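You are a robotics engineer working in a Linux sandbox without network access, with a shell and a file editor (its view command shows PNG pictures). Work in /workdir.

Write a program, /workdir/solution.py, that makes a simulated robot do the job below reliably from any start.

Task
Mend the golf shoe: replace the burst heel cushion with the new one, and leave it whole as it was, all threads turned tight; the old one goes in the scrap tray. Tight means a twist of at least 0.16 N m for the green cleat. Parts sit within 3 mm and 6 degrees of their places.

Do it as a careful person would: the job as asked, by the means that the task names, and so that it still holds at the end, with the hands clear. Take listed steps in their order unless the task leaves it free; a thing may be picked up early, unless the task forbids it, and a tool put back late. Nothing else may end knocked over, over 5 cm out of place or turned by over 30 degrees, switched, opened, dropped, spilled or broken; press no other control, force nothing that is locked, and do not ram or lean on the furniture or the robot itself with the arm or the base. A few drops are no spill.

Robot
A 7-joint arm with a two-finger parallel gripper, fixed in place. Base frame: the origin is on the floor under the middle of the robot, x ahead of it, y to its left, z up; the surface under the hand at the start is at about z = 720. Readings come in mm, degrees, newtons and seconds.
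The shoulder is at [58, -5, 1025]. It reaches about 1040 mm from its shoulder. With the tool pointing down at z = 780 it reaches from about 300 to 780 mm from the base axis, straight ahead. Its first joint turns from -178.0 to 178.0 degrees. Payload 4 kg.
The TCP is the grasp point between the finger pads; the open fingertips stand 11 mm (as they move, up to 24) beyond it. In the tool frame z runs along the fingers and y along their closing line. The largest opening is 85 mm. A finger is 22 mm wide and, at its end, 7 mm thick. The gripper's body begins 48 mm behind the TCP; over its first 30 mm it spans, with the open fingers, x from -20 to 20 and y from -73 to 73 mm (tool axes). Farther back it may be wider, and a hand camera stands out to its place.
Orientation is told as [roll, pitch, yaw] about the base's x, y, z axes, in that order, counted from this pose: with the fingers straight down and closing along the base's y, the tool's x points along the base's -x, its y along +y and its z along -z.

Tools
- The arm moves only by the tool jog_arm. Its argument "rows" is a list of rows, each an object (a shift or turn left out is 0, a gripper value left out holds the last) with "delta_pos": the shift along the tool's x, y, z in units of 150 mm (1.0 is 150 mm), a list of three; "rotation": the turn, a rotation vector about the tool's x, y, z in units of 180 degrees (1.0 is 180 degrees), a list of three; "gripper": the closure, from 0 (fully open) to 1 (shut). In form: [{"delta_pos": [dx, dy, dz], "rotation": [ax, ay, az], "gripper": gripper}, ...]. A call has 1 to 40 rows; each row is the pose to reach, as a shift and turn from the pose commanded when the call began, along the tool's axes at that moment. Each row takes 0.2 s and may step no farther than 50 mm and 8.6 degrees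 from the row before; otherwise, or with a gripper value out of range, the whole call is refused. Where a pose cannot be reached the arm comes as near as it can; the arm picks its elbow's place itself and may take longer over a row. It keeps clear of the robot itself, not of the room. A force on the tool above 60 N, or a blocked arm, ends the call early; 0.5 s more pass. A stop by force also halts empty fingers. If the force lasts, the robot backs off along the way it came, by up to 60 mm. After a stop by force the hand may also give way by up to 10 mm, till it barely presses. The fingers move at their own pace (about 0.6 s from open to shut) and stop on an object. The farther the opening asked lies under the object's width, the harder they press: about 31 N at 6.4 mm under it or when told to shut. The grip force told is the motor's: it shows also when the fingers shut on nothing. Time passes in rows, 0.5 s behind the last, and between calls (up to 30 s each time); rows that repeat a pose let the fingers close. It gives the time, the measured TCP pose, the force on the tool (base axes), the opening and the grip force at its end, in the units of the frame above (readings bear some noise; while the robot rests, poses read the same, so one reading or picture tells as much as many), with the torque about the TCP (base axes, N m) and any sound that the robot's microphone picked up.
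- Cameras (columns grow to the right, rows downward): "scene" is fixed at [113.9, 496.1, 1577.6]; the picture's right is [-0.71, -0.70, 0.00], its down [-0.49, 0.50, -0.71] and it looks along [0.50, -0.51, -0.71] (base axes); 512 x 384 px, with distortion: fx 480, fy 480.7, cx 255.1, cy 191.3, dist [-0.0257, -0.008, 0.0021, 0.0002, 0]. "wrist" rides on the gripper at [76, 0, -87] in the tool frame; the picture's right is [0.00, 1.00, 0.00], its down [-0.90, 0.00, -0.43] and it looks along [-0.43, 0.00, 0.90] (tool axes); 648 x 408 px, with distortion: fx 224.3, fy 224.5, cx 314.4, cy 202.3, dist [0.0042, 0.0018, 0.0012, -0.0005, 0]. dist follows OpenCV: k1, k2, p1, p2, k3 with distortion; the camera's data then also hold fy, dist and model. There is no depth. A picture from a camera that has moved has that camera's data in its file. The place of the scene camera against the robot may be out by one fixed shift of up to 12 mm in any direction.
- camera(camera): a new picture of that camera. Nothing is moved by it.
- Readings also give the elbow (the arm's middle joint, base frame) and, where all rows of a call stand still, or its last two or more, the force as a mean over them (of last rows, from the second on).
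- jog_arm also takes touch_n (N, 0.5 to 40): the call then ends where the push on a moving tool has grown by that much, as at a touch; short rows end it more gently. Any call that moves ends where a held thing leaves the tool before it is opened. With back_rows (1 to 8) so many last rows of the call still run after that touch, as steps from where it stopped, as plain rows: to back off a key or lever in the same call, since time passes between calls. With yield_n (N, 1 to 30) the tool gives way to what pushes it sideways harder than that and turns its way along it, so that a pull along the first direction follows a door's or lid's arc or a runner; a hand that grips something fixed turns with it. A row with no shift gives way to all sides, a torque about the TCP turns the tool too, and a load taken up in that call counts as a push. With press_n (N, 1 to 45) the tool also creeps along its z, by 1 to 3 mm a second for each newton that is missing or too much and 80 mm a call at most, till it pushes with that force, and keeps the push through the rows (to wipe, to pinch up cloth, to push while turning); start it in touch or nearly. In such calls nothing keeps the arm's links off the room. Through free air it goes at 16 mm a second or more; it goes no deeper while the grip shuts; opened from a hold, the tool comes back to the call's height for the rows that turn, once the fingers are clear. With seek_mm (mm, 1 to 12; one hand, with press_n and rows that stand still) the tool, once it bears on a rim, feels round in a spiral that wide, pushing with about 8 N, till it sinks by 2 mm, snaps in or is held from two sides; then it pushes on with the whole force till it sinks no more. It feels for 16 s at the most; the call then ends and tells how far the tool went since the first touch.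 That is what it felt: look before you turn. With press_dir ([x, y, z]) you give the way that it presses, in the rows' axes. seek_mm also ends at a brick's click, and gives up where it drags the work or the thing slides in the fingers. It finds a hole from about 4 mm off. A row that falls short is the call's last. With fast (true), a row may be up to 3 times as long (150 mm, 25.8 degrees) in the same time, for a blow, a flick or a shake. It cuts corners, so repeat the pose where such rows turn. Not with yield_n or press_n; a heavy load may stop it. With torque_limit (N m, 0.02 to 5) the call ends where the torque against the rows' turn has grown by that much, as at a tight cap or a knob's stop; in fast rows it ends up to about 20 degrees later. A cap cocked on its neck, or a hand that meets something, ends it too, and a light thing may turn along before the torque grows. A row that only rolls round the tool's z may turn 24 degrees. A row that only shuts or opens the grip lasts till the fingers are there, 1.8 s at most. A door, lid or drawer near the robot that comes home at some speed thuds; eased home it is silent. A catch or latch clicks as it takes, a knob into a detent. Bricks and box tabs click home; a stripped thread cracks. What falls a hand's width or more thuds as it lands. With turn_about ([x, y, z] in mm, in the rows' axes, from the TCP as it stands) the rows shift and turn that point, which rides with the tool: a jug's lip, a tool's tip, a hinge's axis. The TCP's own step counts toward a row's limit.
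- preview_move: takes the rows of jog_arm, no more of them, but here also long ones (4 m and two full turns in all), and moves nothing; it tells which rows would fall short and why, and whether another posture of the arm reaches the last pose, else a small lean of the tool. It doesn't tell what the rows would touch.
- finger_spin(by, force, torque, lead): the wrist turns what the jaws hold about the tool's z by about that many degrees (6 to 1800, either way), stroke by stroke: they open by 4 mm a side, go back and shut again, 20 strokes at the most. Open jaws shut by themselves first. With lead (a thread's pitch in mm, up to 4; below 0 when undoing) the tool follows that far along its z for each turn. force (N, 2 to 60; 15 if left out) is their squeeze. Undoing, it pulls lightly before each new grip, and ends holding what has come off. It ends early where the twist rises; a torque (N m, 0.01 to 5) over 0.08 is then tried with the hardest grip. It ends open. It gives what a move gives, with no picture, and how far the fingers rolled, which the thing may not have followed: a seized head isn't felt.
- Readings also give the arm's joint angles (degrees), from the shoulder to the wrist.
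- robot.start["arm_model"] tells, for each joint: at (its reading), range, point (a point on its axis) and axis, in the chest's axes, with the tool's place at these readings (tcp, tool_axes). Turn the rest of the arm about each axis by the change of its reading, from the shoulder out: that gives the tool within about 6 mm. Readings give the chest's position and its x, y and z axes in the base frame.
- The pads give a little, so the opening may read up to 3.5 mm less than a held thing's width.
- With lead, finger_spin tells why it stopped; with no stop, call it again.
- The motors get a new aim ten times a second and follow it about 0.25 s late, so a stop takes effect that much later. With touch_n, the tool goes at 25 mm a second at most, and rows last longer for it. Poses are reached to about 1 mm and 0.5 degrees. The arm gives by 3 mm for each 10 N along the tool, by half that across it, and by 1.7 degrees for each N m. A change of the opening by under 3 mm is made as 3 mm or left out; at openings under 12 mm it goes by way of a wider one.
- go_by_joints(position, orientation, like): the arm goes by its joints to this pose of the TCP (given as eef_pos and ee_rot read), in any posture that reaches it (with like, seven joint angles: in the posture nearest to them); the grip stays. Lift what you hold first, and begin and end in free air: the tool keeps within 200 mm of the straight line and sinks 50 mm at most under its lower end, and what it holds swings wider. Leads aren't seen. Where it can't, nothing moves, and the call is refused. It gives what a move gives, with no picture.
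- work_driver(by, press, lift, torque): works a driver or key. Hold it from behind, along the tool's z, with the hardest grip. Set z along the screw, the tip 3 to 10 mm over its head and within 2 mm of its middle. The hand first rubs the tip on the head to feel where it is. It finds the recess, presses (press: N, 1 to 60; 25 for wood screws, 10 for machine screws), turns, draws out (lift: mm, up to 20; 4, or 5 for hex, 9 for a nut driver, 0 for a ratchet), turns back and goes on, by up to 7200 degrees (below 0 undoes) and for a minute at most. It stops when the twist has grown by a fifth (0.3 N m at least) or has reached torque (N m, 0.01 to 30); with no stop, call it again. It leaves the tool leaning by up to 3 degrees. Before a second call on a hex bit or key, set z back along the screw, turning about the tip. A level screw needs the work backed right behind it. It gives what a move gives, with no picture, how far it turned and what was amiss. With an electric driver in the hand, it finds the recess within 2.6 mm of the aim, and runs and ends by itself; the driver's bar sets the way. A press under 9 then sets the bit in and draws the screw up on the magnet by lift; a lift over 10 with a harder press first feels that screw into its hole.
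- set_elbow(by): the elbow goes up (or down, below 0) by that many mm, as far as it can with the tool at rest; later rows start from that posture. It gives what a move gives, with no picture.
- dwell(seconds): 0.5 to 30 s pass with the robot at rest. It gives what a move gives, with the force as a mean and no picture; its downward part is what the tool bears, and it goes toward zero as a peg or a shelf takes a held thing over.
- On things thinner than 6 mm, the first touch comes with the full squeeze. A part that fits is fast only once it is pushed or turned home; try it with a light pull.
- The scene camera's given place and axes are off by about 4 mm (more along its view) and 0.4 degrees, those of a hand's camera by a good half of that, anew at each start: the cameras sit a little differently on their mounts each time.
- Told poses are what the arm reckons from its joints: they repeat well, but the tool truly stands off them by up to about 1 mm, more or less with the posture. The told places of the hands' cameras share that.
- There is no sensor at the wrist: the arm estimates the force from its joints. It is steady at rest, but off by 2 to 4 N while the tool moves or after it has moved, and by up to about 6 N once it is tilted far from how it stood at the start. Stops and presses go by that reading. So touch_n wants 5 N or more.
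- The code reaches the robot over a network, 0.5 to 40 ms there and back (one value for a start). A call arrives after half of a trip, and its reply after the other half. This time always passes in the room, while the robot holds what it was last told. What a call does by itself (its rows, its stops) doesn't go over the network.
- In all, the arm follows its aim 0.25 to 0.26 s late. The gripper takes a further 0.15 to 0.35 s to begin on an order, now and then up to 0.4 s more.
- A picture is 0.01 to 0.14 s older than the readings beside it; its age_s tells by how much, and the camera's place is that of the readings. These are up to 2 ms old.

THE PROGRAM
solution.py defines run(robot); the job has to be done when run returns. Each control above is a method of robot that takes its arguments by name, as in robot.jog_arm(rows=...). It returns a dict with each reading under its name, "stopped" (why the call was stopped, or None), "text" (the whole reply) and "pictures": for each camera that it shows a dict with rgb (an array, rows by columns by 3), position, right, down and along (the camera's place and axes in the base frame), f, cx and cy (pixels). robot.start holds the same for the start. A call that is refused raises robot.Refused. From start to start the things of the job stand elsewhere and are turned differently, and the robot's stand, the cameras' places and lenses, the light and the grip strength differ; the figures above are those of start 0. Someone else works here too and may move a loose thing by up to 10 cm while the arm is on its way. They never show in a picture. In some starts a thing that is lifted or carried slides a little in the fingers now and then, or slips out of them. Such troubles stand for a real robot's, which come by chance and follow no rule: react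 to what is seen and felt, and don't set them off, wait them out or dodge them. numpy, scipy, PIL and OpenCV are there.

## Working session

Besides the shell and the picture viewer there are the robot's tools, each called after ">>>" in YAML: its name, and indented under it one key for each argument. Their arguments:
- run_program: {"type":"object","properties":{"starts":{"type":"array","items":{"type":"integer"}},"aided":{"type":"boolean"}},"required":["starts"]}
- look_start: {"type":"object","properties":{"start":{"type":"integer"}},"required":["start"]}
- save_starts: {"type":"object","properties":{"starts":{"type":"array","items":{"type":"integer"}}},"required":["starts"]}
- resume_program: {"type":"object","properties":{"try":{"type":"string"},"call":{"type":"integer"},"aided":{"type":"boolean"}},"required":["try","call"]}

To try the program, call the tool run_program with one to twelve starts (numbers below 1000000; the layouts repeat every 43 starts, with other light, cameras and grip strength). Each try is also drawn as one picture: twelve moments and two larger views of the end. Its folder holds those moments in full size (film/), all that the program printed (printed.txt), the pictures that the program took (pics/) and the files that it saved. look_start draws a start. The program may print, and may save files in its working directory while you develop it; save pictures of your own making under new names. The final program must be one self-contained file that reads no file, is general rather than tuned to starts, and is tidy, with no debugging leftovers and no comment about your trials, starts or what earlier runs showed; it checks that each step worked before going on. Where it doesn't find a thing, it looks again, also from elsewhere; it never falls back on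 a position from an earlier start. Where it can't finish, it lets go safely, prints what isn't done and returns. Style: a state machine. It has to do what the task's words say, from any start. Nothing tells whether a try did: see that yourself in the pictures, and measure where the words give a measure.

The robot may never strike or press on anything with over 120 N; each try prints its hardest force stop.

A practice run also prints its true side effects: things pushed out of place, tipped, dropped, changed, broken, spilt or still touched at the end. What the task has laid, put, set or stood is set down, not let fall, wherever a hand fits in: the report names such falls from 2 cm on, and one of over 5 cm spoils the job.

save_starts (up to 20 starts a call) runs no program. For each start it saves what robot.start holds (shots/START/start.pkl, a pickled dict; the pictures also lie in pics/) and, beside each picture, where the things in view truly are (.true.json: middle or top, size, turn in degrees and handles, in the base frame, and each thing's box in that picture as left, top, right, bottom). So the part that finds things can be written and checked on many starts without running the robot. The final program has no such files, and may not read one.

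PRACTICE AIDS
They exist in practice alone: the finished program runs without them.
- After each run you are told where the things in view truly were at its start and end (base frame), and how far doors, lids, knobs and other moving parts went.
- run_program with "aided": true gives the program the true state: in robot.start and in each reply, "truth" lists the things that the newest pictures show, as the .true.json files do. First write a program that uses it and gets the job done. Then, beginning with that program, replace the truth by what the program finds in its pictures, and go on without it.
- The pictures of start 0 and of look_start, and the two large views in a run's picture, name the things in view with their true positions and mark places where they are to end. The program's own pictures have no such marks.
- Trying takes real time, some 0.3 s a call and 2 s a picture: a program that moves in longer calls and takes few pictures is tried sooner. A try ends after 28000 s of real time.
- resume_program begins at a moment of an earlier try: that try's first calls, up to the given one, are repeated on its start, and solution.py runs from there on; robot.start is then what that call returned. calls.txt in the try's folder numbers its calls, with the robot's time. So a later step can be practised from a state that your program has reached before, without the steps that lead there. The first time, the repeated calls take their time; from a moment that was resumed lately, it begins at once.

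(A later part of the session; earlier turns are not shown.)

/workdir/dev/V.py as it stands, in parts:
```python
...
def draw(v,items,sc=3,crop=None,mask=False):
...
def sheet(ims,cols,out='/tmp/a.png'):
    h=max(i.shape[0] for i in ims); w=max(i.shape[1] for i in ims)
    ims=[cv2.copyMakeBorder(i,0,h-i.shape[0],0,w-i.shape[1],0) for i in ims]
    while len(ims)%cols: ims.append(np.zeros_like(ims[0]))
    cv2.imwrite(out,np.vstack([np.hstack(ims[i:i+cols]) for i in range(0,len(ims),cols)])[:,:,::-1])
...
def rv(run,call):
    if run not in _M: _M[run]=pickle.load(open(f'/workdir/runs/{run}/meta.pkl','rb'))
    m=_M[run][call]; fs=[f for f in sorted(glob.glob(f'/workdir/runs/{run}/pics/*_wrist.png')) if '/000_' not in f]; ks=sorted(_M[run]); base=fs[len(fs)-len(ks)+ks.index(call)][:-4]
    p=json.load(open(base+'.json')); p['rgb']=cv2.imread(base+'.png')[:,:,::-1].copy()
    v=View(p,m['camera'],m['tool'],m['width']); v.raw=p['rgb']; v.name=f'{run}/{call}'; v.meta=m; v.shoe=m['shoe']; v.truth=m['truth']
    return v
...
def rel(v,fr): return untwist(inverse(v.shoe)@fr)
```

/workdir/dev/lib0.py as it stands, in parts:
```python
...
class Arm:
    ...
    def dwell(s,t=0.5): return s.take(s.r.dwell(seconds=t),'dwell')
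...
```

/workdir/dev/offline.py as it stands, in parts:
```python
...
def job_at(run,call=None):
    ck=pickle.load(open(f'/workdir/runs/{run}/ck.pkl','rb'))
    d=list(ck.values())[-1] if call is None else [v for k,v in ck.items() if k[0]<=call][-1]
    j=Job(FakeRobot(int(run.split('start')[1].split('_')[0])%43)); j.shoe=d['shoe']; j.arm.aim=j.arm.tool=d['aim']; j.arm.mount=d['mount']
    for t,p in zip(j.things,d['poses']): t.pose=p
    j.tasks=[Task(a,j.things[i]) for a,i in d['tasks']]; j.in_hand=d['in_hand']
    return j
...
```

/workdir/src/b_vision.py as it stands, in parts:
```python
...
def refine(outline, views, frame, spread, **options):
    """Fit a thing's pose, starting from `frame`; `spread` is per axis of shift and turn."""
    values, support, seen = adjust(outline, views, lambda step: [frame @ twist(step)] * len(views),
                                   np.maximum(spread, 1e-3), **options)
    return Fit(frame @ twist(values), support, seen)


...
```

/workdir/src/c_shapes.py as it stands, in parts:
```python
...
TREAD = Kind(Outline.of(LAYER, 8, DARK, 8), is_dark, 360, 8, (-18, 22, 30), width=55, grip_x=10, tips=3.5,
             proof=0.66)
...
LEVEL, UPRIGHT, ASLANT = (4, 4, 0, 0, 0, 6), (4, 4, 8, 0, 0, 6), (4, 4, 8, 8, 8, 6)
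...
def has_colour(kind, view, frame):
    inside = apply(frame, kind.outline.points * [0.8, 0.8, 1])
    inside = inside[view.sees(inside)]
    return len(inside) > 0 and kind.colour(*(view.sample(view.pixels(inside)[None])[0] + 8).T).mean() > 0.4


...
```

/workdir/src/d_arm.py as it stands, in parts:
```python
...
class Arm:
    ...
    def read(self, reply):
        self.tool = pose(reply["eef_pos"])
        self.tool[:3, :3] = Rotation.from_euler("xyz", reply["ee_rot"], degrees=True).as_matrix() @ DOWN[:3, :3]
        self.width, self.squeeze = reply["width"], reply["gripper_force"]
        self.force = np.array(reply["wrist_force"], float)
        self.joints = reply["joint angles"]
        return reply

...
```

```bash
cd /workdir && awk '/STAGED DROP/{c++} c==1' runs/022_start20/log.txt | cut -c1-220 | head -70
```

```text
STAGED DROP ['scrap', 'burst', 'x-120'] [-120.     10.87  110.48]
92 313s jog 4  [653.5 138.7 975.5] [-0.1  0.4 90.2] F [ 2.5 -0.6  0.1] w 56.4 0.0 q37 20 -95  heard: thud
== recover the burst cushion (call 92, real 809)
93 314s jog 1  [653.1 139.1 975.1] [-0.1  0.3 90.2] F [ 1.8 -0.3 -1.5] w 46.5 0.0 q37 20 -95 
94 315s jog 3  [ 653.2  139.  1020.5] [ 0.1  0.1 90.2] F [ 1.5 -0.4 -0.5] w 46.5 0.1 q37 20 -96 
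== locate the burst cushion (call 94, real 811)
        T new cushion [ 268.9    3.8 -122.4] -176.0 0
        T orange heel wedge [  32.8 -128.  -123.4] -91.0 0
        T grey shank plate [  54.8 -128.  -110.4] -91.0 0
        T black heel tread [  32.8 -128.  -109.4] -91.0 0
        T green cleat [115.9 -21.1  21.6] -90.0 0
        T green cleat [115.9  16.9  21.6] -90.0 0
        T green cleat [157.9  -2.1  21.6] -90.0 0
        T green cleat [-208.2 -128.8 -124.5] -45.0 0
        T green cleat [ -52.2 -128.9 -124.5] -90.0 0
        T burst heel cushion [-122.1    9.1 -122.5] -83.0 0
        T scrap tray [-234.1   25.2 -118.5] -90.0 0
        T golf shoe [ 64.9  -0.  -47.4] -90.0 0
95 317s jog 7  [ 632.  -134.3  964.3] [ 0.1 -0.2 90.2] F [ 1.7 -0.4 -0.5] w 85.1 0.1 q37 20 -68 
96 317s jog 1  [ 632.1 -134.   964.8] [ 0.1  0.1 90.1] F [ 1.9 -0.1 -0.9] w 85.1 0.2 q37 21 -68 
97 picture
      watch_shoe True [633.19 -84.28 860.45] -89.95
98 322s jog 6  [654.4 130.2 975.5] [-0.1 -0.1 89.6] F [ 1.4 -0.1 -0.1] w 85.1 0.1 q37 20 -95 
99 picture
      spot r260 n1 A [-123.26    8.47 -130.05    0.38   -0.18 -173.1 ] sup 1.00 seen 1.00
100 326s jog 1  [642.2 102.3 975.1] [ 0.   0.  89.7] F [ 0.7 -0.6 -0.2] w 85.1 0.0 q37 20 -92 
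101 picture
      spot r25 n2 A [-123.2     8.43 -130.38   -0.2    -0.89 -173.27] sup 1.00 seen 1.00
== approach the burst cushion (call 101, real 829)
102 328s jog 5  [641.1  46.1 965.4] [ 0.  19.8 96.6] F [ 0.8 -2.  -0.9] w 46.5 0.0 q37 27 -91 
103 330s jog 7  [641.   45.2 804.4] [-0.1 20.2 96.9] F [ 2.9 -0.8 -1.1] w 46.5 0.0 q37 25 -95 
104 330s jog 2  [609.   16.7 840.6] [-0.3 20.1 96.9] F [ 1.8 -0.5  0.6] w 46.5 0.1 q37 26 -92 
105 picture
106 332s jog 2  [640.9  44.6 805.2] [-0.2 20.2 96.9] F [ 1.   0.7 -0.7] w 46.5 0.0 q37 26 -94 
107 picture
      spot r25 n2 U None
      spot r25 n2 A None
== locate the burst cushion (call 107, real 842)
        T new cushion [ 268.7    3.6 -122.4] -176.0 0
        T orange heel wedge [  32.6 -128.2 -123.4] -91.0 0
        T grey shank plate [  54.6 -128.2 -110.4] -91.0 0
        T black heel tread [  32.6 -128.2 -109.4] -91.0 0
        T green cleat [115.7 -21.3  21.6] -90.0 0
        T green cleat [115.7  16.7  21.6] -90.0 0
        T green cleat [157.7  -2.3  21.6] -90.0 0
        T green cleat [-208.4 -129.  -124.5] -45.0 0
        T green cleat [ -52.4 -129.2 -124.5] -90.0 0
        T burst heel cushion [-168.3  -55.1 -122.5] -51.0 0
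        T scrap tray [-234.3   25.  -118.5] -90.0 0
        T golf shoe [ 64.7  -0.2 -47.4] -90.0 0
108 334s jog 5  [641.2  43.9 967.6] [ 0.1 20.  96.6] F [ 2.3  0.1 -0.9] w 46.5 0.2 q37 28 -90 
109 337s jog 5  [ 633.6 -132.9  965.3] [ 0.2  0.1 90.2] F [ 0.7  0.2 -0.2] w 85.1 0.1 q37 21 -68 
110 338s jog 1  [ 634.  -135.   964.4] [ 0.2  0.1 90.2] F [ 0.9 -0.2  0.3] w 85.1 0.1 q37 21 -68 
111 picture
      watch_shoe True [633.17 -84.13 860.45] -89.96
      spot r110 n1 A [-51.99 -22.36  -5.96 -17.38 -28.46 115.48] sup 0.61 seen 1.00
== approach the burst cushion (call 111, real 852)
112 343s jog 10  [610.5 -32.5 964.6] [ 0.  0. 28.] F [ 1.7 -0.2 -0.6] w 46.5 0.1 q37 36 -133 
113 344s jog 2  [611.3 -32.5 929.7] [ 0.1  0.  28.1] F [ 1.4 -0.2  1. ] w 46.5 0.1 q37 35 -131 
114 345s jog 2  [596.8 -79.7 955.2] [ 0.1 -0.1 28.1] F [ 2.5 -0.2 -0.2] w 46.5 0.0 q37 36 -127 
115 picture
116 346s jog 2  [611.1 -32.2 930.6] [ 0.   0.  28.1] F [1.  0.2 0.4] w 46.5 0.0 q37 35 -132 
117 picture
      spot r25 n2 U None
      spot r25 n2 A None
== locate the burst cushion (call 117, real 862)
        T new cushion [ 268.9    3.6 -122.4] -176.0 0
        T orange heel wedge [  32.8 -128.2 -123.4] -91.0 0
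        T grey shank plate [  54.8 -128.2 -110.4] -91.0 0
        T black heel tread [  32.8 -128.2 -109.4] -91.0 0
```

```bash
cd /workdir && awk '/STAGED DROP/{c++} c==3' runs/022_start3/log.txt | grep -v -E "^ +T (golf shoe|scrap tray|green cleat \[1[15]|orange|grey|black|burst)" | cut -c1-260 | head -70
```

```text
STAGED DROP ['fit', 'front', 'y-38'] [ 10.78 -38.   105.07]
406 783s jog 3  [ 632.9 -135.2  964.8] [ 0.2 -0.2 89.9] F [-0.5  0.  -0.3] w 46.4 0.0 q37 -79 72  heard: thud
== recover the front heel cleat (call 406, real 1554)
407 784s jog 1  [ 632.9 -135.1  964.8] [-0.2  0.2 89.9] F [-0.4  0.2 -0.1] w 36.4 0.1 q37 -79 71 
408 785s jog 3  [ 632.1 -134.5 1010.6] [-0.2  0.1 89.9] F [ 0.7 -1.5 -1.2] w 36.4 0.1 q37 -80 74 
== locate the front heel cleat (call 408, real 1559)
        T new cushion [0.2 1.3 3.9] 90.0 0
        T green cleat [ -53.6 -129.8 -124.1] -49.0 0
        T green cleat [ 116.5 -179.5 -118.1] 34.0 90
409 786s jog 2  [ 631.7 -134.7  965.3] [-0.1  0.2 90. ] F [ 0.1 -1.5  0.9] w 85.2 0.0 q37 -79 71 
410 787s jog 1  [ 632.7 -135.   965.2] [-0.1  0.2 90. ] F [-0.6 -0.9 -0.5] w 85.2 0.0 q37 -79 71 
411 picture
      watch_shoe True [632.57 -84.86 860.15] -90.11
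412 790s jog 1  [ 632.5 -141.7  974.9] [-0.2  0.1 90. ] F [-0.2 -0.1 -1.7] w 85.2 0.0 q37 -79 73 
413 picture
      spot r260 n1 A None
414 793s jog 5  [ 612.5 -352.   974.8] [-0.1 -0.3 89.9] F [ 1.2 -0.3 -0.4] w 85.2 0.1 q37 -77 104 
415 picture
      spot r260 n1 A None
416 795s jog 5  [ 542.6 -151.1  975.2] [-0.1 -0.2 89.9] F [ 0.7 -1.2  0.7] w 85.2 0.1 q37 -85 66 
417 picture
      spot r260 n1 A None
418 798s jog 6  [603.9 108.7 974.5] [ 0.1 -0.1 89.8] F [ 1.1  0.  -0.6] w 85.2 0.1 q37 -77 44 
419 picture
      spot r260 n1 A None
420 800s jog 6  [ 632.7 -152.8  975. ] [ 0.2 -0.3 89.9] F [ 0.9 -0.3 -0.7] w 85.2 0.1 q37 -78 75 
421 picture
      spot r260 n1 A None
422 803s jog 7  [ 539.7 -443.5  975.5] [ 0.  -0.3 89.9] F [ 1.8  1.  -1.4] w 85.2 0.2 q37 -76 114 
423 picture
      spot r260 n1 A None
424 807s jog 8  [ 403.2 -152.   975. ] [ 0.   0.2 89.7] F [ 0.  -0.9  1.5] w 85.2 0.0 q37 -93 63 
425 picture
      spot r260 n1 A None
426 810s jog 7  [ 697.3 -142.7  974.8] [ 0.   0.2 89.7] F [ 0.4 -0.2 -0.9] w 85.2 0.0 q37 -70 84 
427 picture
      spot r260 n1 A None
428 815s jog 14  [ 640.2 -134.2  974.2] [  0.1   0.1 180. ] F [ 1.  -0.4  0.2] w 85.2 0.1 q37 -85 161 
429 picture
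      spot r260 n1 A None
430 818s jog 5  [ 626.3 -265.4  974.6] [  0.1   0.1 180. ] F [ 0.5 -0.7  0. ] w 85.2 0.0 q37 -115 176  out of reach, approached as far as the arm can: row 4 (row 4: joint 6, 7 at its end (1 is at the shoulder); short by 38.0 mm and 0.0 degrees)
== back_off the front heel cleat (call 430, real 1610)
431 822s jog 14  [ 633.1 -134.3  965.2] [-0.4  0.1 89.7] F [-0.3 -2.4 -0.2] w 85.2 0.1 q37 -86 69 
432 822s jog 1  [ 633.  -134.7  965. ] [-0.3  0.  89.8] F [-0.3 -2.5 -0.2] w 85.2 0.1 q37 -86 69 
433 picture
      watch_shoe True [632.74 -84.79 860.15] -90.11
== begin_task the front heel cleat (call 433, real 1616)
== approach the front heel cleat (call 433, real 1616)
434 824s jog 1  [ 632.9 -134.7 1009.3] [ 0.2  0.  89.7] F [ 0.1 -0.2 -0.4] w 36.4 0.1 q37 -88 72 
435 824s jog 2  [ 598.1 -169.7 1034.9] [ 0.1  0.  89.7] F [ 1.8  0.3 -2.4] w 36.4 0.0 q37 -86 75 
436 picture
437 826s jog 2  [ 632.8 -135.1 1008.7] [ 0.3  0.1 89.6] F [ 0.1 -2.2 -1.4] w 36.4 0.1 q37 -84 73 
438 picture
      spot r25 n2 U None
      spot r25 n2 A None
== locate the front heel cleat (call 438, real 1622)
        T new cushion [0.2 1.3 3.9] 90.0 0
        T green cleat [ -53.5 -129.8 -124.2] -49.0 0
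        T green cleat [ 116.6 -179.5 -118.1] 34.0 90
439 827s jog 1  [ 633.  -134.2  965.5] [-0.2 -0.1 89.7] F [ 1.6 -1.  -1.4] w 85.2 0.1 q37 -83 70 
440 828s jog 1  [ 632.1 -135.3  965.4] [-0.2 -0.1 89.7] F [ 0.8 -0.7 -1.5] w 85.2 0.1 q37 -83 70 
441 picture
      watch_shoe True [632.51 -84.95 860.15] -90.11
442 831s jog 1  [ 632.1 -141.8  975.2] [ 0.1  0.3 90.2] F [-0.6  0.3 -1.7] w 85.2 0.0 q37 -83 72 
443 picture
      spot r260 n1 A None
444 833s jog 5  [ 612.  -352.2  974.9] [ 0.3  0.  89.9] F [-0.2 -1.3  0.2] w 85.2 0.1 q37 -79 104 
445 picture
      spot r260 n1 A None
446 835s jog 5  [ 542.6 -152.1  975.2] [-0.1  0.2 89.7] F [ 1.3 -0.9  1.2] w 85.2 0.2 q37 -88 64 
```

```bash
cd /workdir && awk '/STAGED DROP/{c++} c==1' runs/022_start1/log.txt | grep -v -E "^ +T (golf shoe|scrap tray|green cleat|new|burst)" | cut -c1-220 | head -90
```

```text
STAGED DROP ['set', 'three', 'y-85'] [ 69.83 -85.   105.01]
72 291s jog 3  [503.7 -86.5 965.8] [ 0.   0.3 89.9] F [-0.8 -0.4  0.3] w 80.4 0.2 q37 22 -70  heard: thud, thud
== recover the heel's three layers (call 72, real 761)
73 292s jog 1  [504.  -86.7 965.3] [ 0.   0.3 89.9] F [-1.1 -0.5  0.4] w 70.4 0.0 q37 22 -70 
74 293s jog 3  [ 504.2  -86.  1010.1] [ 0.   0.3 89.9] F [ 0.1  0.3 -0.6] w 70.4 0.1 q37 22 -71 
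== locate the heel's three layers (call 74, real 763)
        T orange heel wedge [  61.4  -87.3 -114.3] -95.0 17
        T grey shank plate [  82.4  -92.2 -102.3] -95.0 17
        T black heel tread [  60.4  -90.3 -100.3] -95.0 17
== locate_heel the heel's three layers (call 74, real 763)
75 295s jog 4  [633.4 -34.3 965.3] [ 0.2  0.4 89.9] F [-0.6  0.5  0.7] w 85.2 0.2 q37 20 -78 
76 295s jog 1  [633.8 -34.5 965.2] [ 0.   0.3 90. ] F [-0.3 -0.1  0.5] w 85.2 0.1 q37 20 -78 
77 picture
      watch_shoe True [633.6   15.11 860.35] -90.11
78 296s jog 1  [633.8 -34.8 964.5] [ 0.   0.3 89.9] F [-0.2 -0.2  0.5] w 85.2 0.1 q37 20 -78 
79 297s jog 1  [633.1 -35.  965.5] [ 0.  -0.1 90. ] F [0.2 0.5 0.5] w 85.2 0.0 q37 20 -78 
80 picture
      watch_shoe True [633.43  15.12 860.35] -90.11
81 300s jog 4  [502.3 -84.6 974.8] [-0.2 -0.2 90. ] F [-0.6  1.  -0.3] w 85.2 0.1 q37 22 -70 
82 picture
      spot r260 n1 A [ -13.98  -40.1  -149.27  -16.96  -14.82   -8.71] sup 0.59 seen 1.00
83 303s jog 5  [593.   90.5 975.8] [ 0.  -0.1 90. ] F [-0.3  1.4 -0.7] w 85.2 0.1 q37 19 -91 
84 picture
      spot r25 n2 A None
85 306s jog 8  [ 614.3 -251.   976.2] [ 0.  -0.1 90. ] F [-0.7 -0.9 -2.6] w 85.2 0.1 q37 20 -58 
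86 picture
      spot r260 n1 A [  53.89  -86.43 -128.01   16.64    1.37   -6.12] sup 0.91 seen 1.00
87 309s jog 7  [547.   23.4 974.4] [ 0.  -0.1 90. ] F [-1.6  0.   0.2] w 85.2 0.0 q37 19 -84 
88 picture
      spot r25 n2 A [  61.45  -83.97 -120.12   18.82   -0.31   -5.58] sup 0.90 seen 1.00
== split the heel's three layers (call 88, real 791)
        T orange heel wedge [  61.3  -87.3 -114.3] -95.0 17
        T grey shank plate [  82.3  -92.3 -102.3] -95.0 17
        T black heel tread [  60.3  -90.3 -100.3] -95.0 17
== begin_task the heel tread (call 88, real 791)
== locate the heel tread (call 88, real 791)
        T orange heel wedge [  61.3  -87.3 -114.3] -95.0 17
        T grey shank plate [  82.3  -92.3 -102.3] -95.0 17
        T black heel tread [  60.3  -90.3 -100.3] -95.0 17
89 311s jog 3  [633.8 -33.6 966.2] [ 0.  -0.1 90. ] F [-0.9 -1.3 -0.7] w 85.2 0.1 q37 19 -78 
90 312s jog 1  [633.7 -35.4 965.3] [ 0.  -0.1 90. ] F [-0.8 -0.3 -0.4] w 85.2 0.0 q37 19 -78 
91 picture
      watch_shoe True [633.43  15.   860.35] -90.11
92 315s jog 4  [502.6 -84.1 975. ] [-0.2 -0.2 89.9] F [ 0.2 -0.3  0.7] w 85.2 0.0 q37 21 -71 
93 picture
      spot r260 n1 A None
      spot r260 n1 A None
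94 318s jog 5  [ 612.7 -252.4  975. ] [ 0.1 -0.3 90. ] F [-1.6  0.8  0.1] w 85.2 0.0 q37 21 -57 
95 picture
      spot r260 n1 A [  34.82  -94.53 -131.66    4.62    6.07   -8.93] sup 0.77 seen 1.00
      spot r260 n1 A [  56.    -89.84 -110.02   15.46    1.49   -6.38] sup 0.91 seen 1.00
96 322s jog 7  [544.1  21.2 975. ] [ 0.2  0.2 89.8] F [-1.   2.1  1.8] w 85.2 0.1 q37 20 -84 
97 picture
      spot r25 n2 A [  60.66  -89.27 -105.26   16.31    0.54   -5.72] sup 0.90 seen 1.00
== approach the heel tread (call 97, real 811)
98 323s jog 4  [536.7 -55.9 965.1] [-16.1  -1.2  84.3] F [-2.3  2.2  0.2] w 70.4 0.0 q37 22 -76 
99 325s jog 6  [536.5 -55.7 822. ] [-16.1  -1.1  84.3] F [-0.6  0.8  2. ] w 70.4 0.0 q37 12 -64 
100 327s jog 2  [492.8 -86.7 835.6] [-16.3  -1.2  84.3] F [-0.9  1.  -0.6] w 70.4 0.1 q37 8 -58 
101 picture
102 328s jog 2  [537.4 -54.9 822.6] [-16.1  -1.1  84.3] F [-1.3  1.2  0.6] w 70.4 0.0 q37 12 -64 
103 picture
      spot r25 n2 U None
      spot r25 n2 A None
== locate the heel tread (call 103, real 820)
        T orange heel wedge [  61.2  -87.3 -114.3] -95.0 17
        T grey shank plate [  82.2  -92.3 -102.3] -95.0 17
        T black heel tread [  60.2  -90.3 -100.3] -95.0 17
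104 330s jog 5  [536.3 -55.8 966.6] [-16.3  -1.2  84.3] F [-1.6  1.1 -1.5] w 70.4 0.1 q37 24 -76 
105 331s jog 4  [633.2 -34.9 965.2] [ 0.3  0.1 89.7] F [-2.2  0.7  0. ] w 85.2 0.1 q37 20 -78 
106 332s jog 1  [633.5 -34.7 965.1] [ 0.1  0.  89.7] F [-2.2  0.7  0.1] w 85.2 0.2 q37 20 -78 
107 picture
      watch_shoe True [633.36  15.26 860.35] -90.11
108 334s jog 3  [543.5 -52.8 974.6] [-0.4 -0.1 90.1] F [0.4 0.7 0.7] w 85.2 0.1 q37 21 -74 
109 picture
      spot r260 n1 A None
      spot r260 n1 A None
110 337s jog 5  [ 612.7 -252.   974. ] [-0.1 -0.3 90.1] F [-0.9  1.   0.2] w 85.2 0.0 q37 21 -57 
111 picture
      spot r260 n1 A [  35.08  -95.01 -131.95    4.24    5.68   -8.71] sup 0.77 seen 1.00
      spot r260 n1 A [  56.23  -90.32 -110.53   15.14    1.44   -6.25] sup 0.92 seen 1.00
112 340s jog 7  [542.7  23.2 975.4] [-0.1  0.1 90. ] F [-1.9 -1.8  0.7] w 85.2 0.0 q37 21 -84 
113 picture
      spot r25 n2 A [  60.91  -89.31 -105.5    16.37    0.4    -5.57] sup 0.88 seen 1.00
== approach the heel tread (call 113, real 841)
114 342s jog 4  [536.3 -55.8 965.3] [-16.3  -1.2  84.3] F [-0.6  0.8  0.3] w 70.4 0.1 q37 22 -76 
115 343s jog 6  [536.7 -54.9 822.2] [-16.2  -1.1  84.3] F [-1.4  0.6  0.3] w 70.4 0.0 q37 12 -64 
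116 344s jog 2  [492.6 -86.5 836.1] [-16.4  -1.2  84.3] F [-1.1  1.   0.2] w 70.4 0.0 q37 9 -58 
117 picture
118 345s jog 2  [536.5 -55.3 821.7] [-16.1  -1.1  84.3] F [-0.8  0.7  0.9] w 70.4 0.1 q37 12 -64 
119 picture
```

```bash
cd /workdir && cat dev/V.py dev/offline.py; ls runs/022_start1/pics | head -30; for r in runs/021_start*; do echo -n "$r "; grep -o "q37 -\?[0-9]*" $r/log.txt | awk '{if(NR==1||$2<a)a=$2; if(NR==1||$2>b)b=$2} END{print a,b}'; done; for r in runs/022_start*; do echo -n "$r "; grep -o "q37 -\?[0-9]*" $r/log.txt | awk '{if(NR==1||$2<a)a=$2; if(NR==1||$2>b)b=$2} END{print a,b}'; done
```

```text
import pickle,sys,glob
for _f in sorted(glob.glob('/workdir/src/[a-z]_*.py')):
    exec(compile(open(_f).read(),_f,'exec'))
np.set_printoptions(precision=2,suppress=True,linewidth=200)
NOM=np.eye(4); NOM[:3,:3]=Rotation.from_matrix([[0,-.9025,-.4307],[1,0,0],[0,-.4307,.9025]]).as_matrix(); NOM[:3,3]=[75.8,0,-87.5]
def lv(f,mount=NOM,width=None):
    p=pickle.load(open(f,'rb')); T=np.eye(4); T[:3,:3]=p['R']; T[:3,3]=p['p']
    v=View(p,T@mount,T,width if width is not None else p.get('width') or 85); v.raw=p['rgb']; v.truth=p.get('truth'); v.name=f
    return v
def draw(v,items,sc=3,crop=None,mask=False):
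    im=cv2.resize(v.raw,None,fx=sc,fy=sc,interpolation=cv2.INTER_CUBIC)
    if mask:
        u,w=np.meshgrid(np.arange(0,648,3),np.arange(0,408,3)); px=np.c_[u.ravel(),w.ravel()]
        s=v.sees(v.on_level(px,v.tool[2,3]-100))
        for q in px[~s]: cv2.circle(im,(int((q[0]+.5)*sc),int((q[1]+.5)*sc)),1,(255,0,255),-1)
    for o,fr in items:
        pts,ac,px,c=find_edges(v,o,fr,1.5)
        for q,e,k in zip(v.pixels(apply(fr,pts)),px,c):
            cv2.circle(im,tuple(int(t) for t in (q+.5)*sc),1,(255,0,0) if k<=5 or np.linalg.norm(q-e)>.8 else (0,255,255),-1)
    if crop: im=im[int(crop[1]*sc):int(crop[3]*sc),int(crop[0]*sc):int(crop[2]*sc)]
    im=np.ascontiguousarray(im); cv2.putText(im,'/'.join(v.name.split('/')[-2:]),(4,14),0,.5,(255,0,0))
    return im
def sheet(ims,cols,out='/tmp/a.png'):
    h=max(i.shape[0] for i in ims); w=max(i.shape[1] for i in ims)
    ims=[cv2.copyMakeBorder(i,0,h-i.shape[0],0,w-i.shape[1],0) for i in ims]
    while len(ims)%cols: ims.append(np.zeros_like(ims[0]))
    cv2.imwrite(out,np.vstack([np.hstack(ims[i:i+cols]) for i in range(0,len(ims),cols)])[:,:,::-1])
import json,os
_M={}
def rv(run,call):
    if run not in _M: _M[run]=pickle.load(open(f'/workdir/runs/{run}/meta.pkl','rb'))
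    m=_M[run][call]; fs=[f for f in sorted(glob.glob(f'/workdir/runs/{run}/pics/*_wrist.png')) if '/000_' not in f]; ks=sorted(_M[run]); base=fs[len(fs)-len(ks)+ks.index(call)][:-4]
    p=json.load(open(base+'.json')); p['rgb']=cv2.imread(base+'.png')[:,:,::-1].copy()
    v=View(p,m['camera'],m['tool'],m['width']); v.raw=p['rgb']; v.name=f'{run}/{call}'; v.meta=m; v.shoe=m['shoe']; v.truth=m['truth']
    return v
def calls(run):
    if run not in _M: _M[run]=pickle.load(open(f'/workdir/runs/{run}/meta.pkl','rb'))
    return sorted(_M[run])
def rel(v,fr): return untwist(inverse(v.shoe)@fr)
exec(open('/workdir/dev/V.py').read())
class FakeRobot:
    def __init__(s,n): s.start=pickle.load(open(f'/workdir/shots/{n}/start.pkl','rb'))
def job_at(run,call=None):
    ck=pickle.load(open(f'/workdir/runs/{run}/ck.pkl','rb'))
    d=list(ck.values())[-1] if call is None else [v for k,v in ck.items() if k[0]<=call][-1]
    j=Job(FakeRobot(int(run.split('start')[1].split('_')[0])%43)); j.shoe=d['shoe']; j.arm.aim=j.arm.tool=d['aim']; j.arm.mount=d['mount']
    for t,p in zip(j.things,d['poses']): t.pose=p
    j.tasks=[Task(a,j.things[i]) for a,i in d['tasks']]; j.in_hand=d['in_hand']
    return j
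def show(j,t): 
    if t is None: return None
    r=inverse(j.shoe)@t; return f"{r[:3,3].round()} z{r[:3,2].round(2)}"
000_scene.json
000_scene.png
000_wrist.json
000_wrist.png
003_wrist.json
003_wrist.png
005_wrist.json
005_wrist.png
007_wrist.json
007_wrist.png
010_wrist.json
010_wrist.png
012_wrist.json
012_wrist.png
015_wrist.json
015_wrist.png
026_wrist.json
026_wrist.png
029_wrist.json
029_wrist.png
035_wrist.json
035_wrist.png
048_wrist.json
048_wrist.png
051_wrist.json
051_wrist.png
057_wrist.json
057_wrist.png
069_wrist.json
069_wrist.png
runs/021_start49 -34 38
runs/021_start54 -34 38
runs/021_start58 -42 45
runs/021_start61 -44 33
runs/021_start62 -34 37
runs/021_start64 -36 38
runs/021_start66 -43 33
runs/021_start68 -33 38
runs/021_start69 -25 35
runs/021_start70 -37 44
runs/021_start72 -43 45
runs/021_start74 -30 35
runs/022_start1 -43 42
runs/022_start10 -76 46
runs/022_start12 -40 46
runs/022_start14 -43 128
runs/022_start16 -42 39
runs/022_start20 -41 36
runs/022_start26 -38 68
runs/022_start28 -42 80
runs/022_start3 -146 81
runs/022_start31 -30 33
runs/022_start5 -42 45
runs/022_start7 -48 61
```

View /workdir/runs/022_start31/film.png

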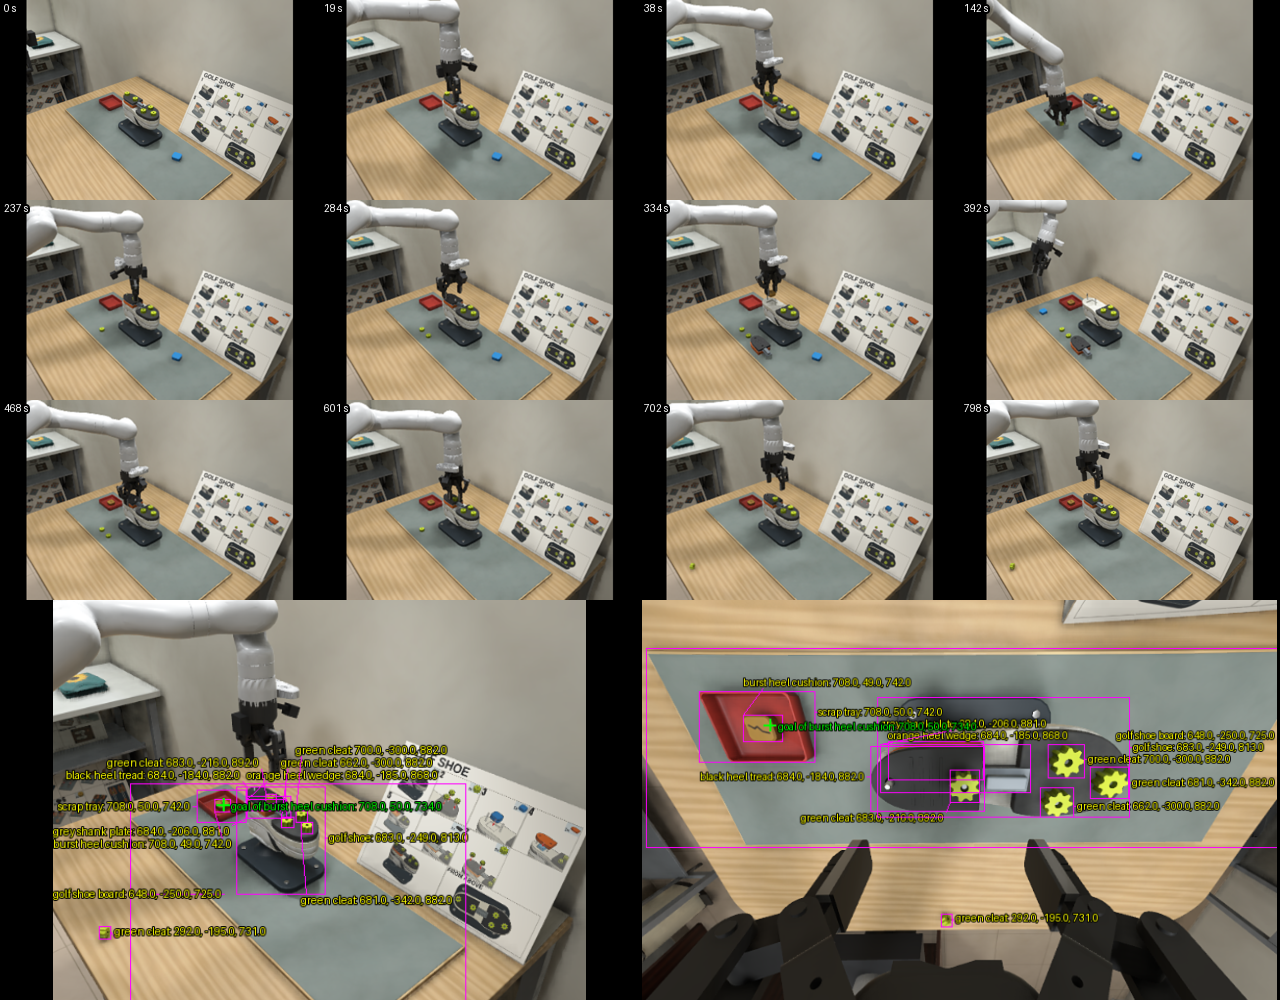

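```bash
cd /workdir && cat > dev/w1.py <<'E'
exec(open('/workdir/dev/offline.py').read())
run='022_start1'
j=job_at(run,97); P=j.layers[2].pose
vs=[rv(run,c) for c in (97,101,103)]
for v in vs:
    f=refine(TREAD.outline,[v],P,ASLANT); print(rel(v,f.pose),f.support,f.seen,has_colour(TREAD,v,f.pose))
f=refine(TREAD.outline,vs[1:],P,ASLANT,reaches=(8,4,3,2,2,1.5)); print(rel(v,f.pose),f.support,f.seen)
sheet([draw(v,[(TREAD.outline,f.pose)],2,(120,0,520,330)) for v in vs],3)
E
python3 dev/w1.py
```

```text
[  60.75  -89.41 -103.35   15.77    0.76   -5.82] 0.8712121212121212 1.0 True
[  60.02  -89.55 -106.9    20.84    2.97   -7.67] 0.5075757575757576 1.0 True
[  61.62  -89.46 -103.32   16.18   -0.31   -6.09] 0.7272727272727273 1.0 True
[  60.13  -89.32 -106.76   18.44    2.57   -6.4 ] 0.5151515151515151 1.0
```

View /tmp/a.png

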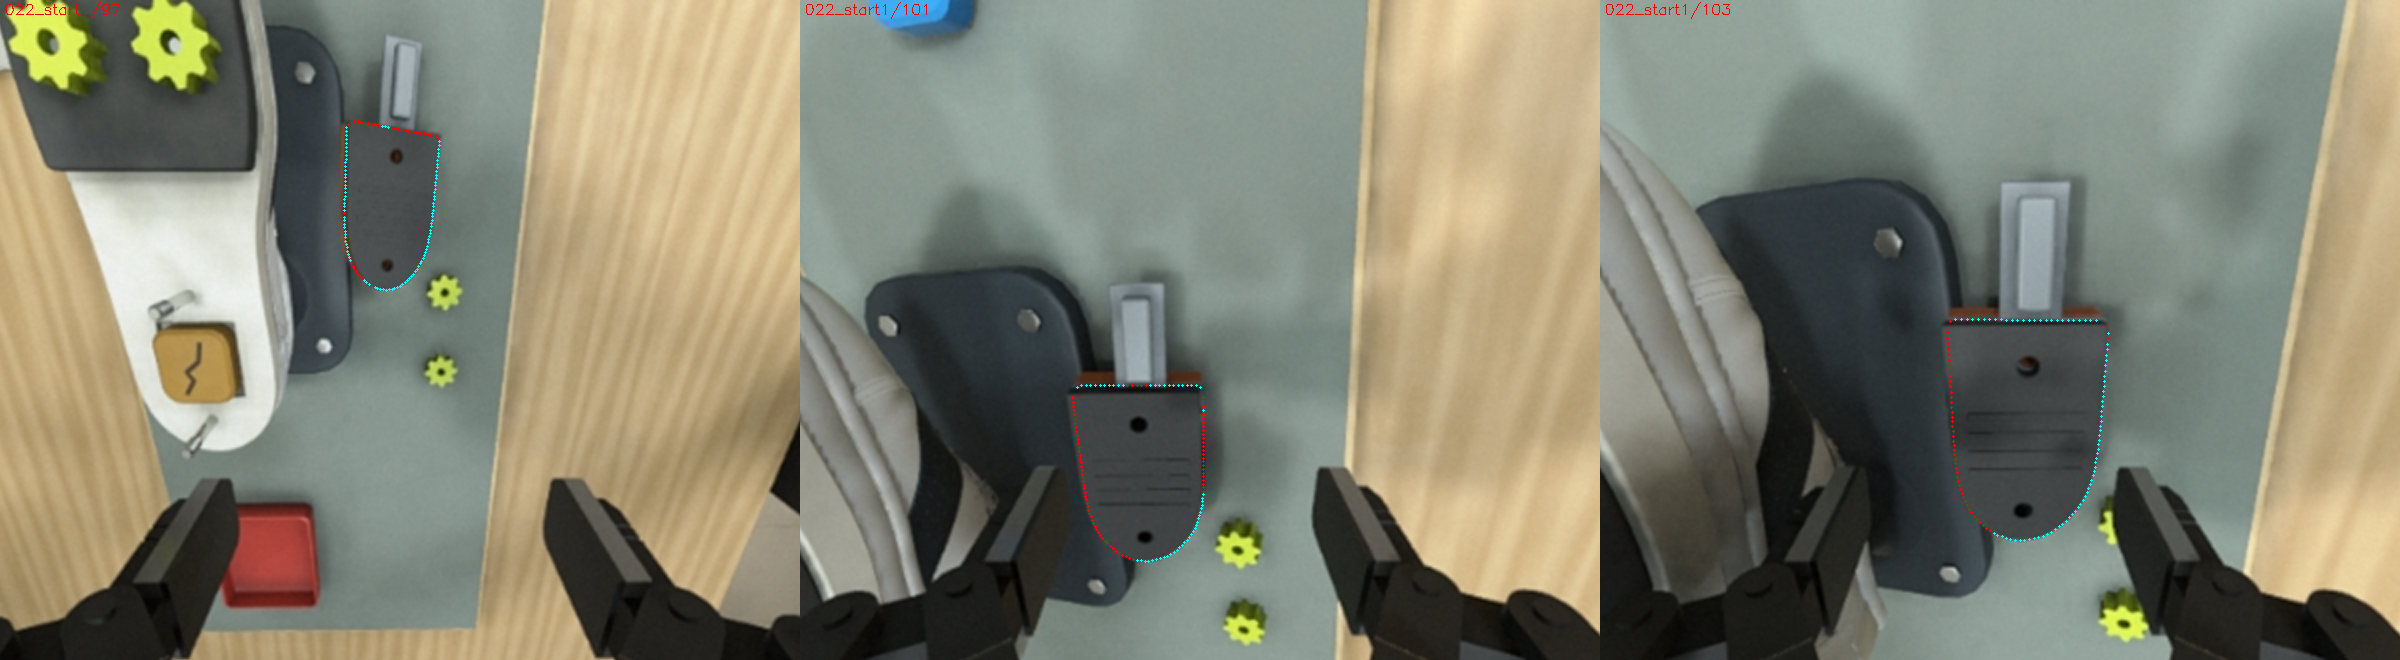

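```bash
cd /workdir && cat > solution.py <<'E'
def run(robot):
    def p(r): print(r['joint angles'], r['elbow'], r['eef_pos'], r['ee_rot'], r['stopped'], r['clock'], r['text'][-200:].replace('\n','|'))
    p(robot.dwell(seconds=0.5))
    p(robot.set_elbow(by=300))
    p(robot.set_elbow(by=300))
E
```

```text
(no output)
```

>>> resume_program:
  try: "022_start3"
  call: 433

```text
start 3: the program ran to its end; ended at 830 s after 3 calls; force stops 0; side effects: none; picture: runs/023_start3/film.png
truly, at the start (base frame, mm): new cushion middle [669.0, -320.0, 738.0], turned 36.0 degrees; orange heel wedge middle [634.0, -84.0, 868.0], turned -90.0 degrees; grey shank plate middle [634.0, -106.0, 881.0], turned -90.0 degrees; black heel tread middle [634.0, -84.0, 882.0], turned -90.0 degrees; green cleat middle [612.0, -200.0, 882.0], turned -90.0 degrees; green cleat middle [650.0, -200.0, 882.0], turned -90.0 degrees; green cleat middle [631.0, -242.0, 882.0], turned -90.0 degrees; green cleat middle [633.0, -54.0, 892.0], turned -90.0 degrees; green cleat middle [633.0, -116.0, 892.0], turned -90.0 degrees; scrap tray top [658.0, 150.0, 734.0], turned -90.0 degrees
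truly, at the end (base frame, mm): orange heel wedge middle [634.0, -84.0, 868.0], turned -90.0 degrees; grey shank plate middle [634.0, -106.0, 881.0], turned -90.0 degrees; black heel tread middle [634.0, -84.0, 882.0], turned -90.0 degrees; green cleat middle [612.0, -200.0, 882.0], turned -90.0 degrees; green cleat middle [650.0, -200.0, 882.0], turned -90.0 degrees; green cleat middle [631.0, -242.0, 882.0], turned -90.0 degrees; green cleat middle [503.0, -31.0, 736.0], turned -49.0 degrees; green cleat middle [453.0, -201.0, 742.0], turned 34.0 degrees; burst heel cushion middle [659.0, 152.0, 742.0], turned -90.0 degrees; scrap tray top [658.0, 150.0, 734.0], turned -90.0 degrees; golf shoe middle [633.0, -149.0, 813.0], turned -90.0 degrees; golf shoe board middle [598.0, -150.0, 725.0], turned -90.0 degrees; scrap tray middle [658.0, 150.0, 742.0], turned -90.0 degrees; leaflet middle [881.0, -439.0, 853.0], turned -90.0 degrees
[-39.3, 64.1, -86.2, 58.9, -114.1, -99.7, 69.0] [343.8, -246.8, 1213.7] [632.9, -134.7, 965.1] [-0.3, 0.0, 89.8] None 823.4 rce: 0.1|joint angles: [-39.3, 64.1, -86.2, 58.9, -114.1, -99.7, 69.0]|elbow: [343.8, -246.8, 1213.7]|chest position: [0.2, 0.0, 1024.9]|chest axes: [[1.0, 0.0, 0.0], [0.0, 1.0, 0.0], [0.0, 0.0, 1.0]]
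[-39.2, 63.5, -84.7, 58.8, -115.4, -99.0, 69.4] [342.0, -245.1, 1219.2] [633.0, -134.6, 965.1] [-0.3, 0.0, 89.9] None 827.0 .4, -99.0, 69.4]|elbow: [342.0, -245.1, 1219.2]|out of reach, approached as far as the arm can: row 1|chest position: [0.2, 0.0, 1024.9]|chest axes: [[1.0, 0.0, 0.0], [0.0, 1.0, 0.0], [0.0, 0.0, 1.0]]
[-39.2, 63.5, -84.7, 58.8, -115.4, -99.0, 69.4] [342.0, -245.1, 1219.2] [633.0, -134.6, 965.1] [-0.3, 0.0, 89.9] None 830.5 .4, -99.0, 69.4]|elbow: [342.0, -245.1, 1219.2]|out of reach, approached as far as the arm can: row 1|chest position: [0.2, 0.0, 1024.9]|chest axes: [[1.0, 0.0, 0.0], [0.0, 1.0, 0.0], [0.0, 0.0, 1.0]]
```

```bash
cd /workdir && awk '/== approach the burst/{c++} c>=1&&c<=8' runs/022_start10/log.txt | grep -v -E "^ +T |picture" | cut -c1-150 | head -64
```

```text
== approach the burst cushion (call 393, real 1445)
394 816s jog 2  [633.3 -84.7 965.4] [ 0.  -0.2 89.5] F [1.  0.  0.2] w 45.9 0.2 q37 -3 -83 
395 817s jog 2  [632.9 -84.5 930.2] [ 0.1 -0.2 89.5] F [-0.3 -1.2  0.1] w 45.9 0.1 q37 -5 -84 
396 818s jog 2  [ 597.1 -119.5  955.8] [-0.1 -0.2 89.5] F [ 1.1  0.5 -1.2] w 45.9 0.1 q37 -5 -80 
398 819s jog 2  [633.4 -84.4 930.3] [ 0.1 -0.1 89.5] F [-0.7 -0.2 -0.3] w 45.9 0.0 q37 -4 -84 
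      spot r25 n2 U [ -4.78   0.04 -11.64   0.    -0.   -89.69] sup 0.74 seen 0.85
      spot r25 n2 A [   0.51   -0.02   -3.89   28.55   -0.04 -177.31] sup 0.78 seen 0.83
== approach the burst cushion (call 399, real 1451)
400 820s jog 1  [632.7 -84.6 965.8] [ 0.  -0.1 89.5] F [-0.8  0.2  0.4] w 45.9 0.2 q37 -4 -84 
401 823s jog 14  [633.3 -79.9 965.3] [-0.1  0.1  0.3] F [-0.5 -0.2  0.2] w 45.9 0.0 q37 17 -164 
402 824s jog 2  [633.4 -80.1 924. ] [-0.1  0.1  0.5] F [0.2 0.1 0.9] w 45.9 0.0 q37 17 -164 
403 825s jog 2  [ 598.4 -114.7  949.5] [-0.1 -0.2  0.4] F [-0.5  0.2 -0.3] w 45.9 0.0 q37 16 -160 
405 826s jog 2  [633.6 -80.2 924.4] [-0.2  0.   0.4] F [ 0.2 -1.1 -0.3] w 45.9 0.1 q37 16 -164 
      spot r25 n2 U [ 1.45 -0.11 -4.45 -0.   -0.   -0.04] sup 0.88 seen 0.85
      spot r25 n2 A [ 1.45  0.81 -4.98  5.02 -0.11 -0.12] sup 0.86 seen 0.84
== approach the burst cushion (call 406, real 1459)
407 827s jog 2  [633.  -79.8 965.1] [-0.2 -0.1  0.4] F [ 0.5 -0.5  0. ] w 45.9 0.1 q37 16 -165 
408 830s jog 14  [633.3 -85.9 965.4] [ 0.  -0.1 89.6] F [-0.7  1.  -1. ] w 45.9 0.1 q37 -4 -84 
409 831s jog 2  [633.4 -86.3 930.7] [ 0.  -0.1 89.5] F [0.4 0.2 0.6] w 45.9 0.0 q37 -4 -84 
410 832s jog 2  [ 597.9 -120.4  956. ] [-0.1 -0.2 89.5] F [ 0.4  0.3 -1.4] w 45.9 0.1 q37 -4 -79 
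412 833s jog 2  [634.1 -86.  930.8] [ 0.1  0.  89.5] F [-0.7 -0.5 -0.4] w 45.9 0.1 q37 -3 -84 
      spot r25 n2 U [ -3.73   0.1  -10.86  -0.    -0.    90.12] sup 0.80 seen 0.84
      spot r25 n2 A [ 1.24 -0.37 -4.45 -1.64 -0.05  0.17] sup 0.79 seen 0.85
== approach the burst cushion (call 413, real 1469)
414 834s jog 1  [633.6 -86.4 965.1] [-0.1 -0.1 89.5] F [ 0.9  0.5 -0.6] w 45.9 0.0 q37 -5 -84 
415 838s jog 14  [632.3 -84.  965.5] [ 0.  -0.1  1.3] F [0.4 0.5 0.3] w 45.9 0.1 q37 16 -164 
416 838s jog 2  [632.3 -84.3 931.2] [ 0.1 -0.1  1.4] F [ 0.1 -0.1  0.7] w 45.9 0.0 q37 16 -163 
417 839s jog 2  [ 598.3 -120.5  956.4] [0.  0.  1.6] F [ 0.4  1.  -0.6] w 45.9 0.1 q37 16 -158 
419 840s jog 2  [632.4 -84.8 931.5] [-0.1  0.2  1.5] F [-0.1  0.8  0.8] w 45.9 0.0 q37 16 -163 
      spot r25 n2 U [   0.78   -0.29   -4.52    0.     -0.   -179.95] sup 0.97 seen 0.85
      spot r25 n2 A [   0.83   -0.38   -4.44    0.36   -0.63 -179.99] sup 0.96 seen 0.85
== approach the burst cushion (call 420, real 1479)
421 841s jog 1  [632.1 -84.3 964.4] [0.  0.1 1.6] F [-0.1  0.  -0.4] w 45.9 0.1 q37 17 -163 
422 845s jog 14  [633.  -85.5 965.1] [ 0.1  0.  89.5] F [-0.8  0.4 -0.1] w 45.9 0.1 q37 -4 -83 
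423 846s jog 2  [632.5 -85.4 931.1] [ 0.1  0.  89.4] F [0.2 0.2 1.4] w 45.9 0.1 q37 -5 -84 
424 846s jog 2  [ 597.1 -119.2  956.1] [ 0.  -0.1 89.4] F [ 1.2  0.8 -0.4] w 45.9 0.1 q37 -5 -80 
426 847s jog 2  [633.3 -85.5 931.3] [ 0.1  0.1 89.4] F [-0.1 -0.3 -0.8] w 45.9 0.1 q37 -4 -84 
      spot r25 n2 U [ -4.67   0.48 -11.3    0.    -0.   -89.97] sup 0.79 seen 0.85
      spot r25 n2 A [ -5.3    0.43 -11.94   2.01   2.4   89.83] sup 0.78 seen 0.85
== approach the burst cushion (call 427, real 1487)
428 848s jog 1  [632.8 -86.1 965.3] [ 0.   0.  89.4] F [ 0.   0.5 -0.5] w 45.9 0.0 q37 -4 -84 
429 852s jog 14  [633.7 -79.6 965.2] [-0.3 -0.2  0. ] F [-0.5 -0.8 -0.4] w 45.9 0.1 q37 17 -165 
430 853s jog 2  [633.2 -80.2 924.2] [ 0.1 -0.1  0. ] F [0.2 0.3 1.2] w 45.9 0.1 q37 16 -164 
431 854s jog 2  [ 598.6 -114.7  949.9] [ 0.2 -0.3  0. ] F [0.8 0.7 0.4] w 45.9 0.0 q37 16 -160 
433 855s jog 2  [633.9 -79.9 924.3] [0.1 0.2 0. ] F [-0.4 -0.1 -0.2] w 45.9 0.1 q37 16 -164 
      spot r25 n2 U [ 0.79 -0.44 -4.85 -0.   -0.    0.27] sup 0.96 seen 0.85
      spot r25 n2 A [ 1.04 -0.84 -4.41 -1.67 -1.51  0.04] sup 0.97 seen 0.85
== approach the burst cushion (call 434, real 1497)
435 856s jog 2  [633.1 -80.  964.8] [0.1 0.1 0. ] F [ 0.5  0.2 -1.1] w 45.9 0.3 q37 16 -165 
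436 859s jog 14  [632.3 -85.7 965.3] [ 0.1  0.  89.4] F [0.2 0.1 0. ] w 45.9 0.0 q37 -4 -84 
437 860s jog 2  [632.6 -85.2 931.1] [ 0.1  0.1 89.4] F [-0.4  0.5  1.2] w 45.9 0.0 q37 -4 -84 
438 861s jog 2  [ 597.3 -119.7  956.7] [-0.1  0.  89.4] F [ 0.3 -0.1 -0.4] w 45.9 0.2 q37 -4 -80 
440 862s jog 2  [632.8 -85.6 930.6] [ 0.2  0.2 89.4] F [ 0.9 -0.3  0.3] w 45.9 0.0 q37 -4 -84 
      spot r25 n2 U [ 1.02 -0.01 -4.71 -0.   -0.   -0.52] sup 0.82 seen 0.85
      spot r25 n2 A [  0.86  -0.29  -4.77   2.33   2.21 179.83] sup 0.89 seen 0.85
== grasp the burst cushion (call 441, real 1506)
442 863s jog 1  [632.9 -85.7 911. ] [ 0.1  0.1 89.4] F [0.5 0.  0.9] w 45.9 0.1 q37 -4 -84 
443 865s jog 6 {'touch_n': 6.0} [633.1 -85.5 885.7] [ 0.1  0.1 89.4] F [-0.7 -0.2  1.2] w 45.9 0.0 q37 -4 -84 
      spot r4 n1 A [-0.54 -0.33 -5.64 -0.04  2.38  0.37] sup 0.91 seen 1.00
445 866s jog 1  [633.1 -85.5 886.1] [ 0.1  0.1 89.4] F [ 0.6 -0.1  1.8] w 32.4 40.3 q37 -4 -84 
== lift the burst cushion (call 445, real 1513)
446 868s jog 9 {'touch_n': 15} [633.1 -85.4 928.6] [ 0.1  0.1 89.4] F [ 0.4 -0.2 -1.4] w 32.4 40.7 q37 -4 -84 
== deliver the burst cushion (call 446, real 1517)
== scrap the burst cushion (call 446, real 1517)
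```

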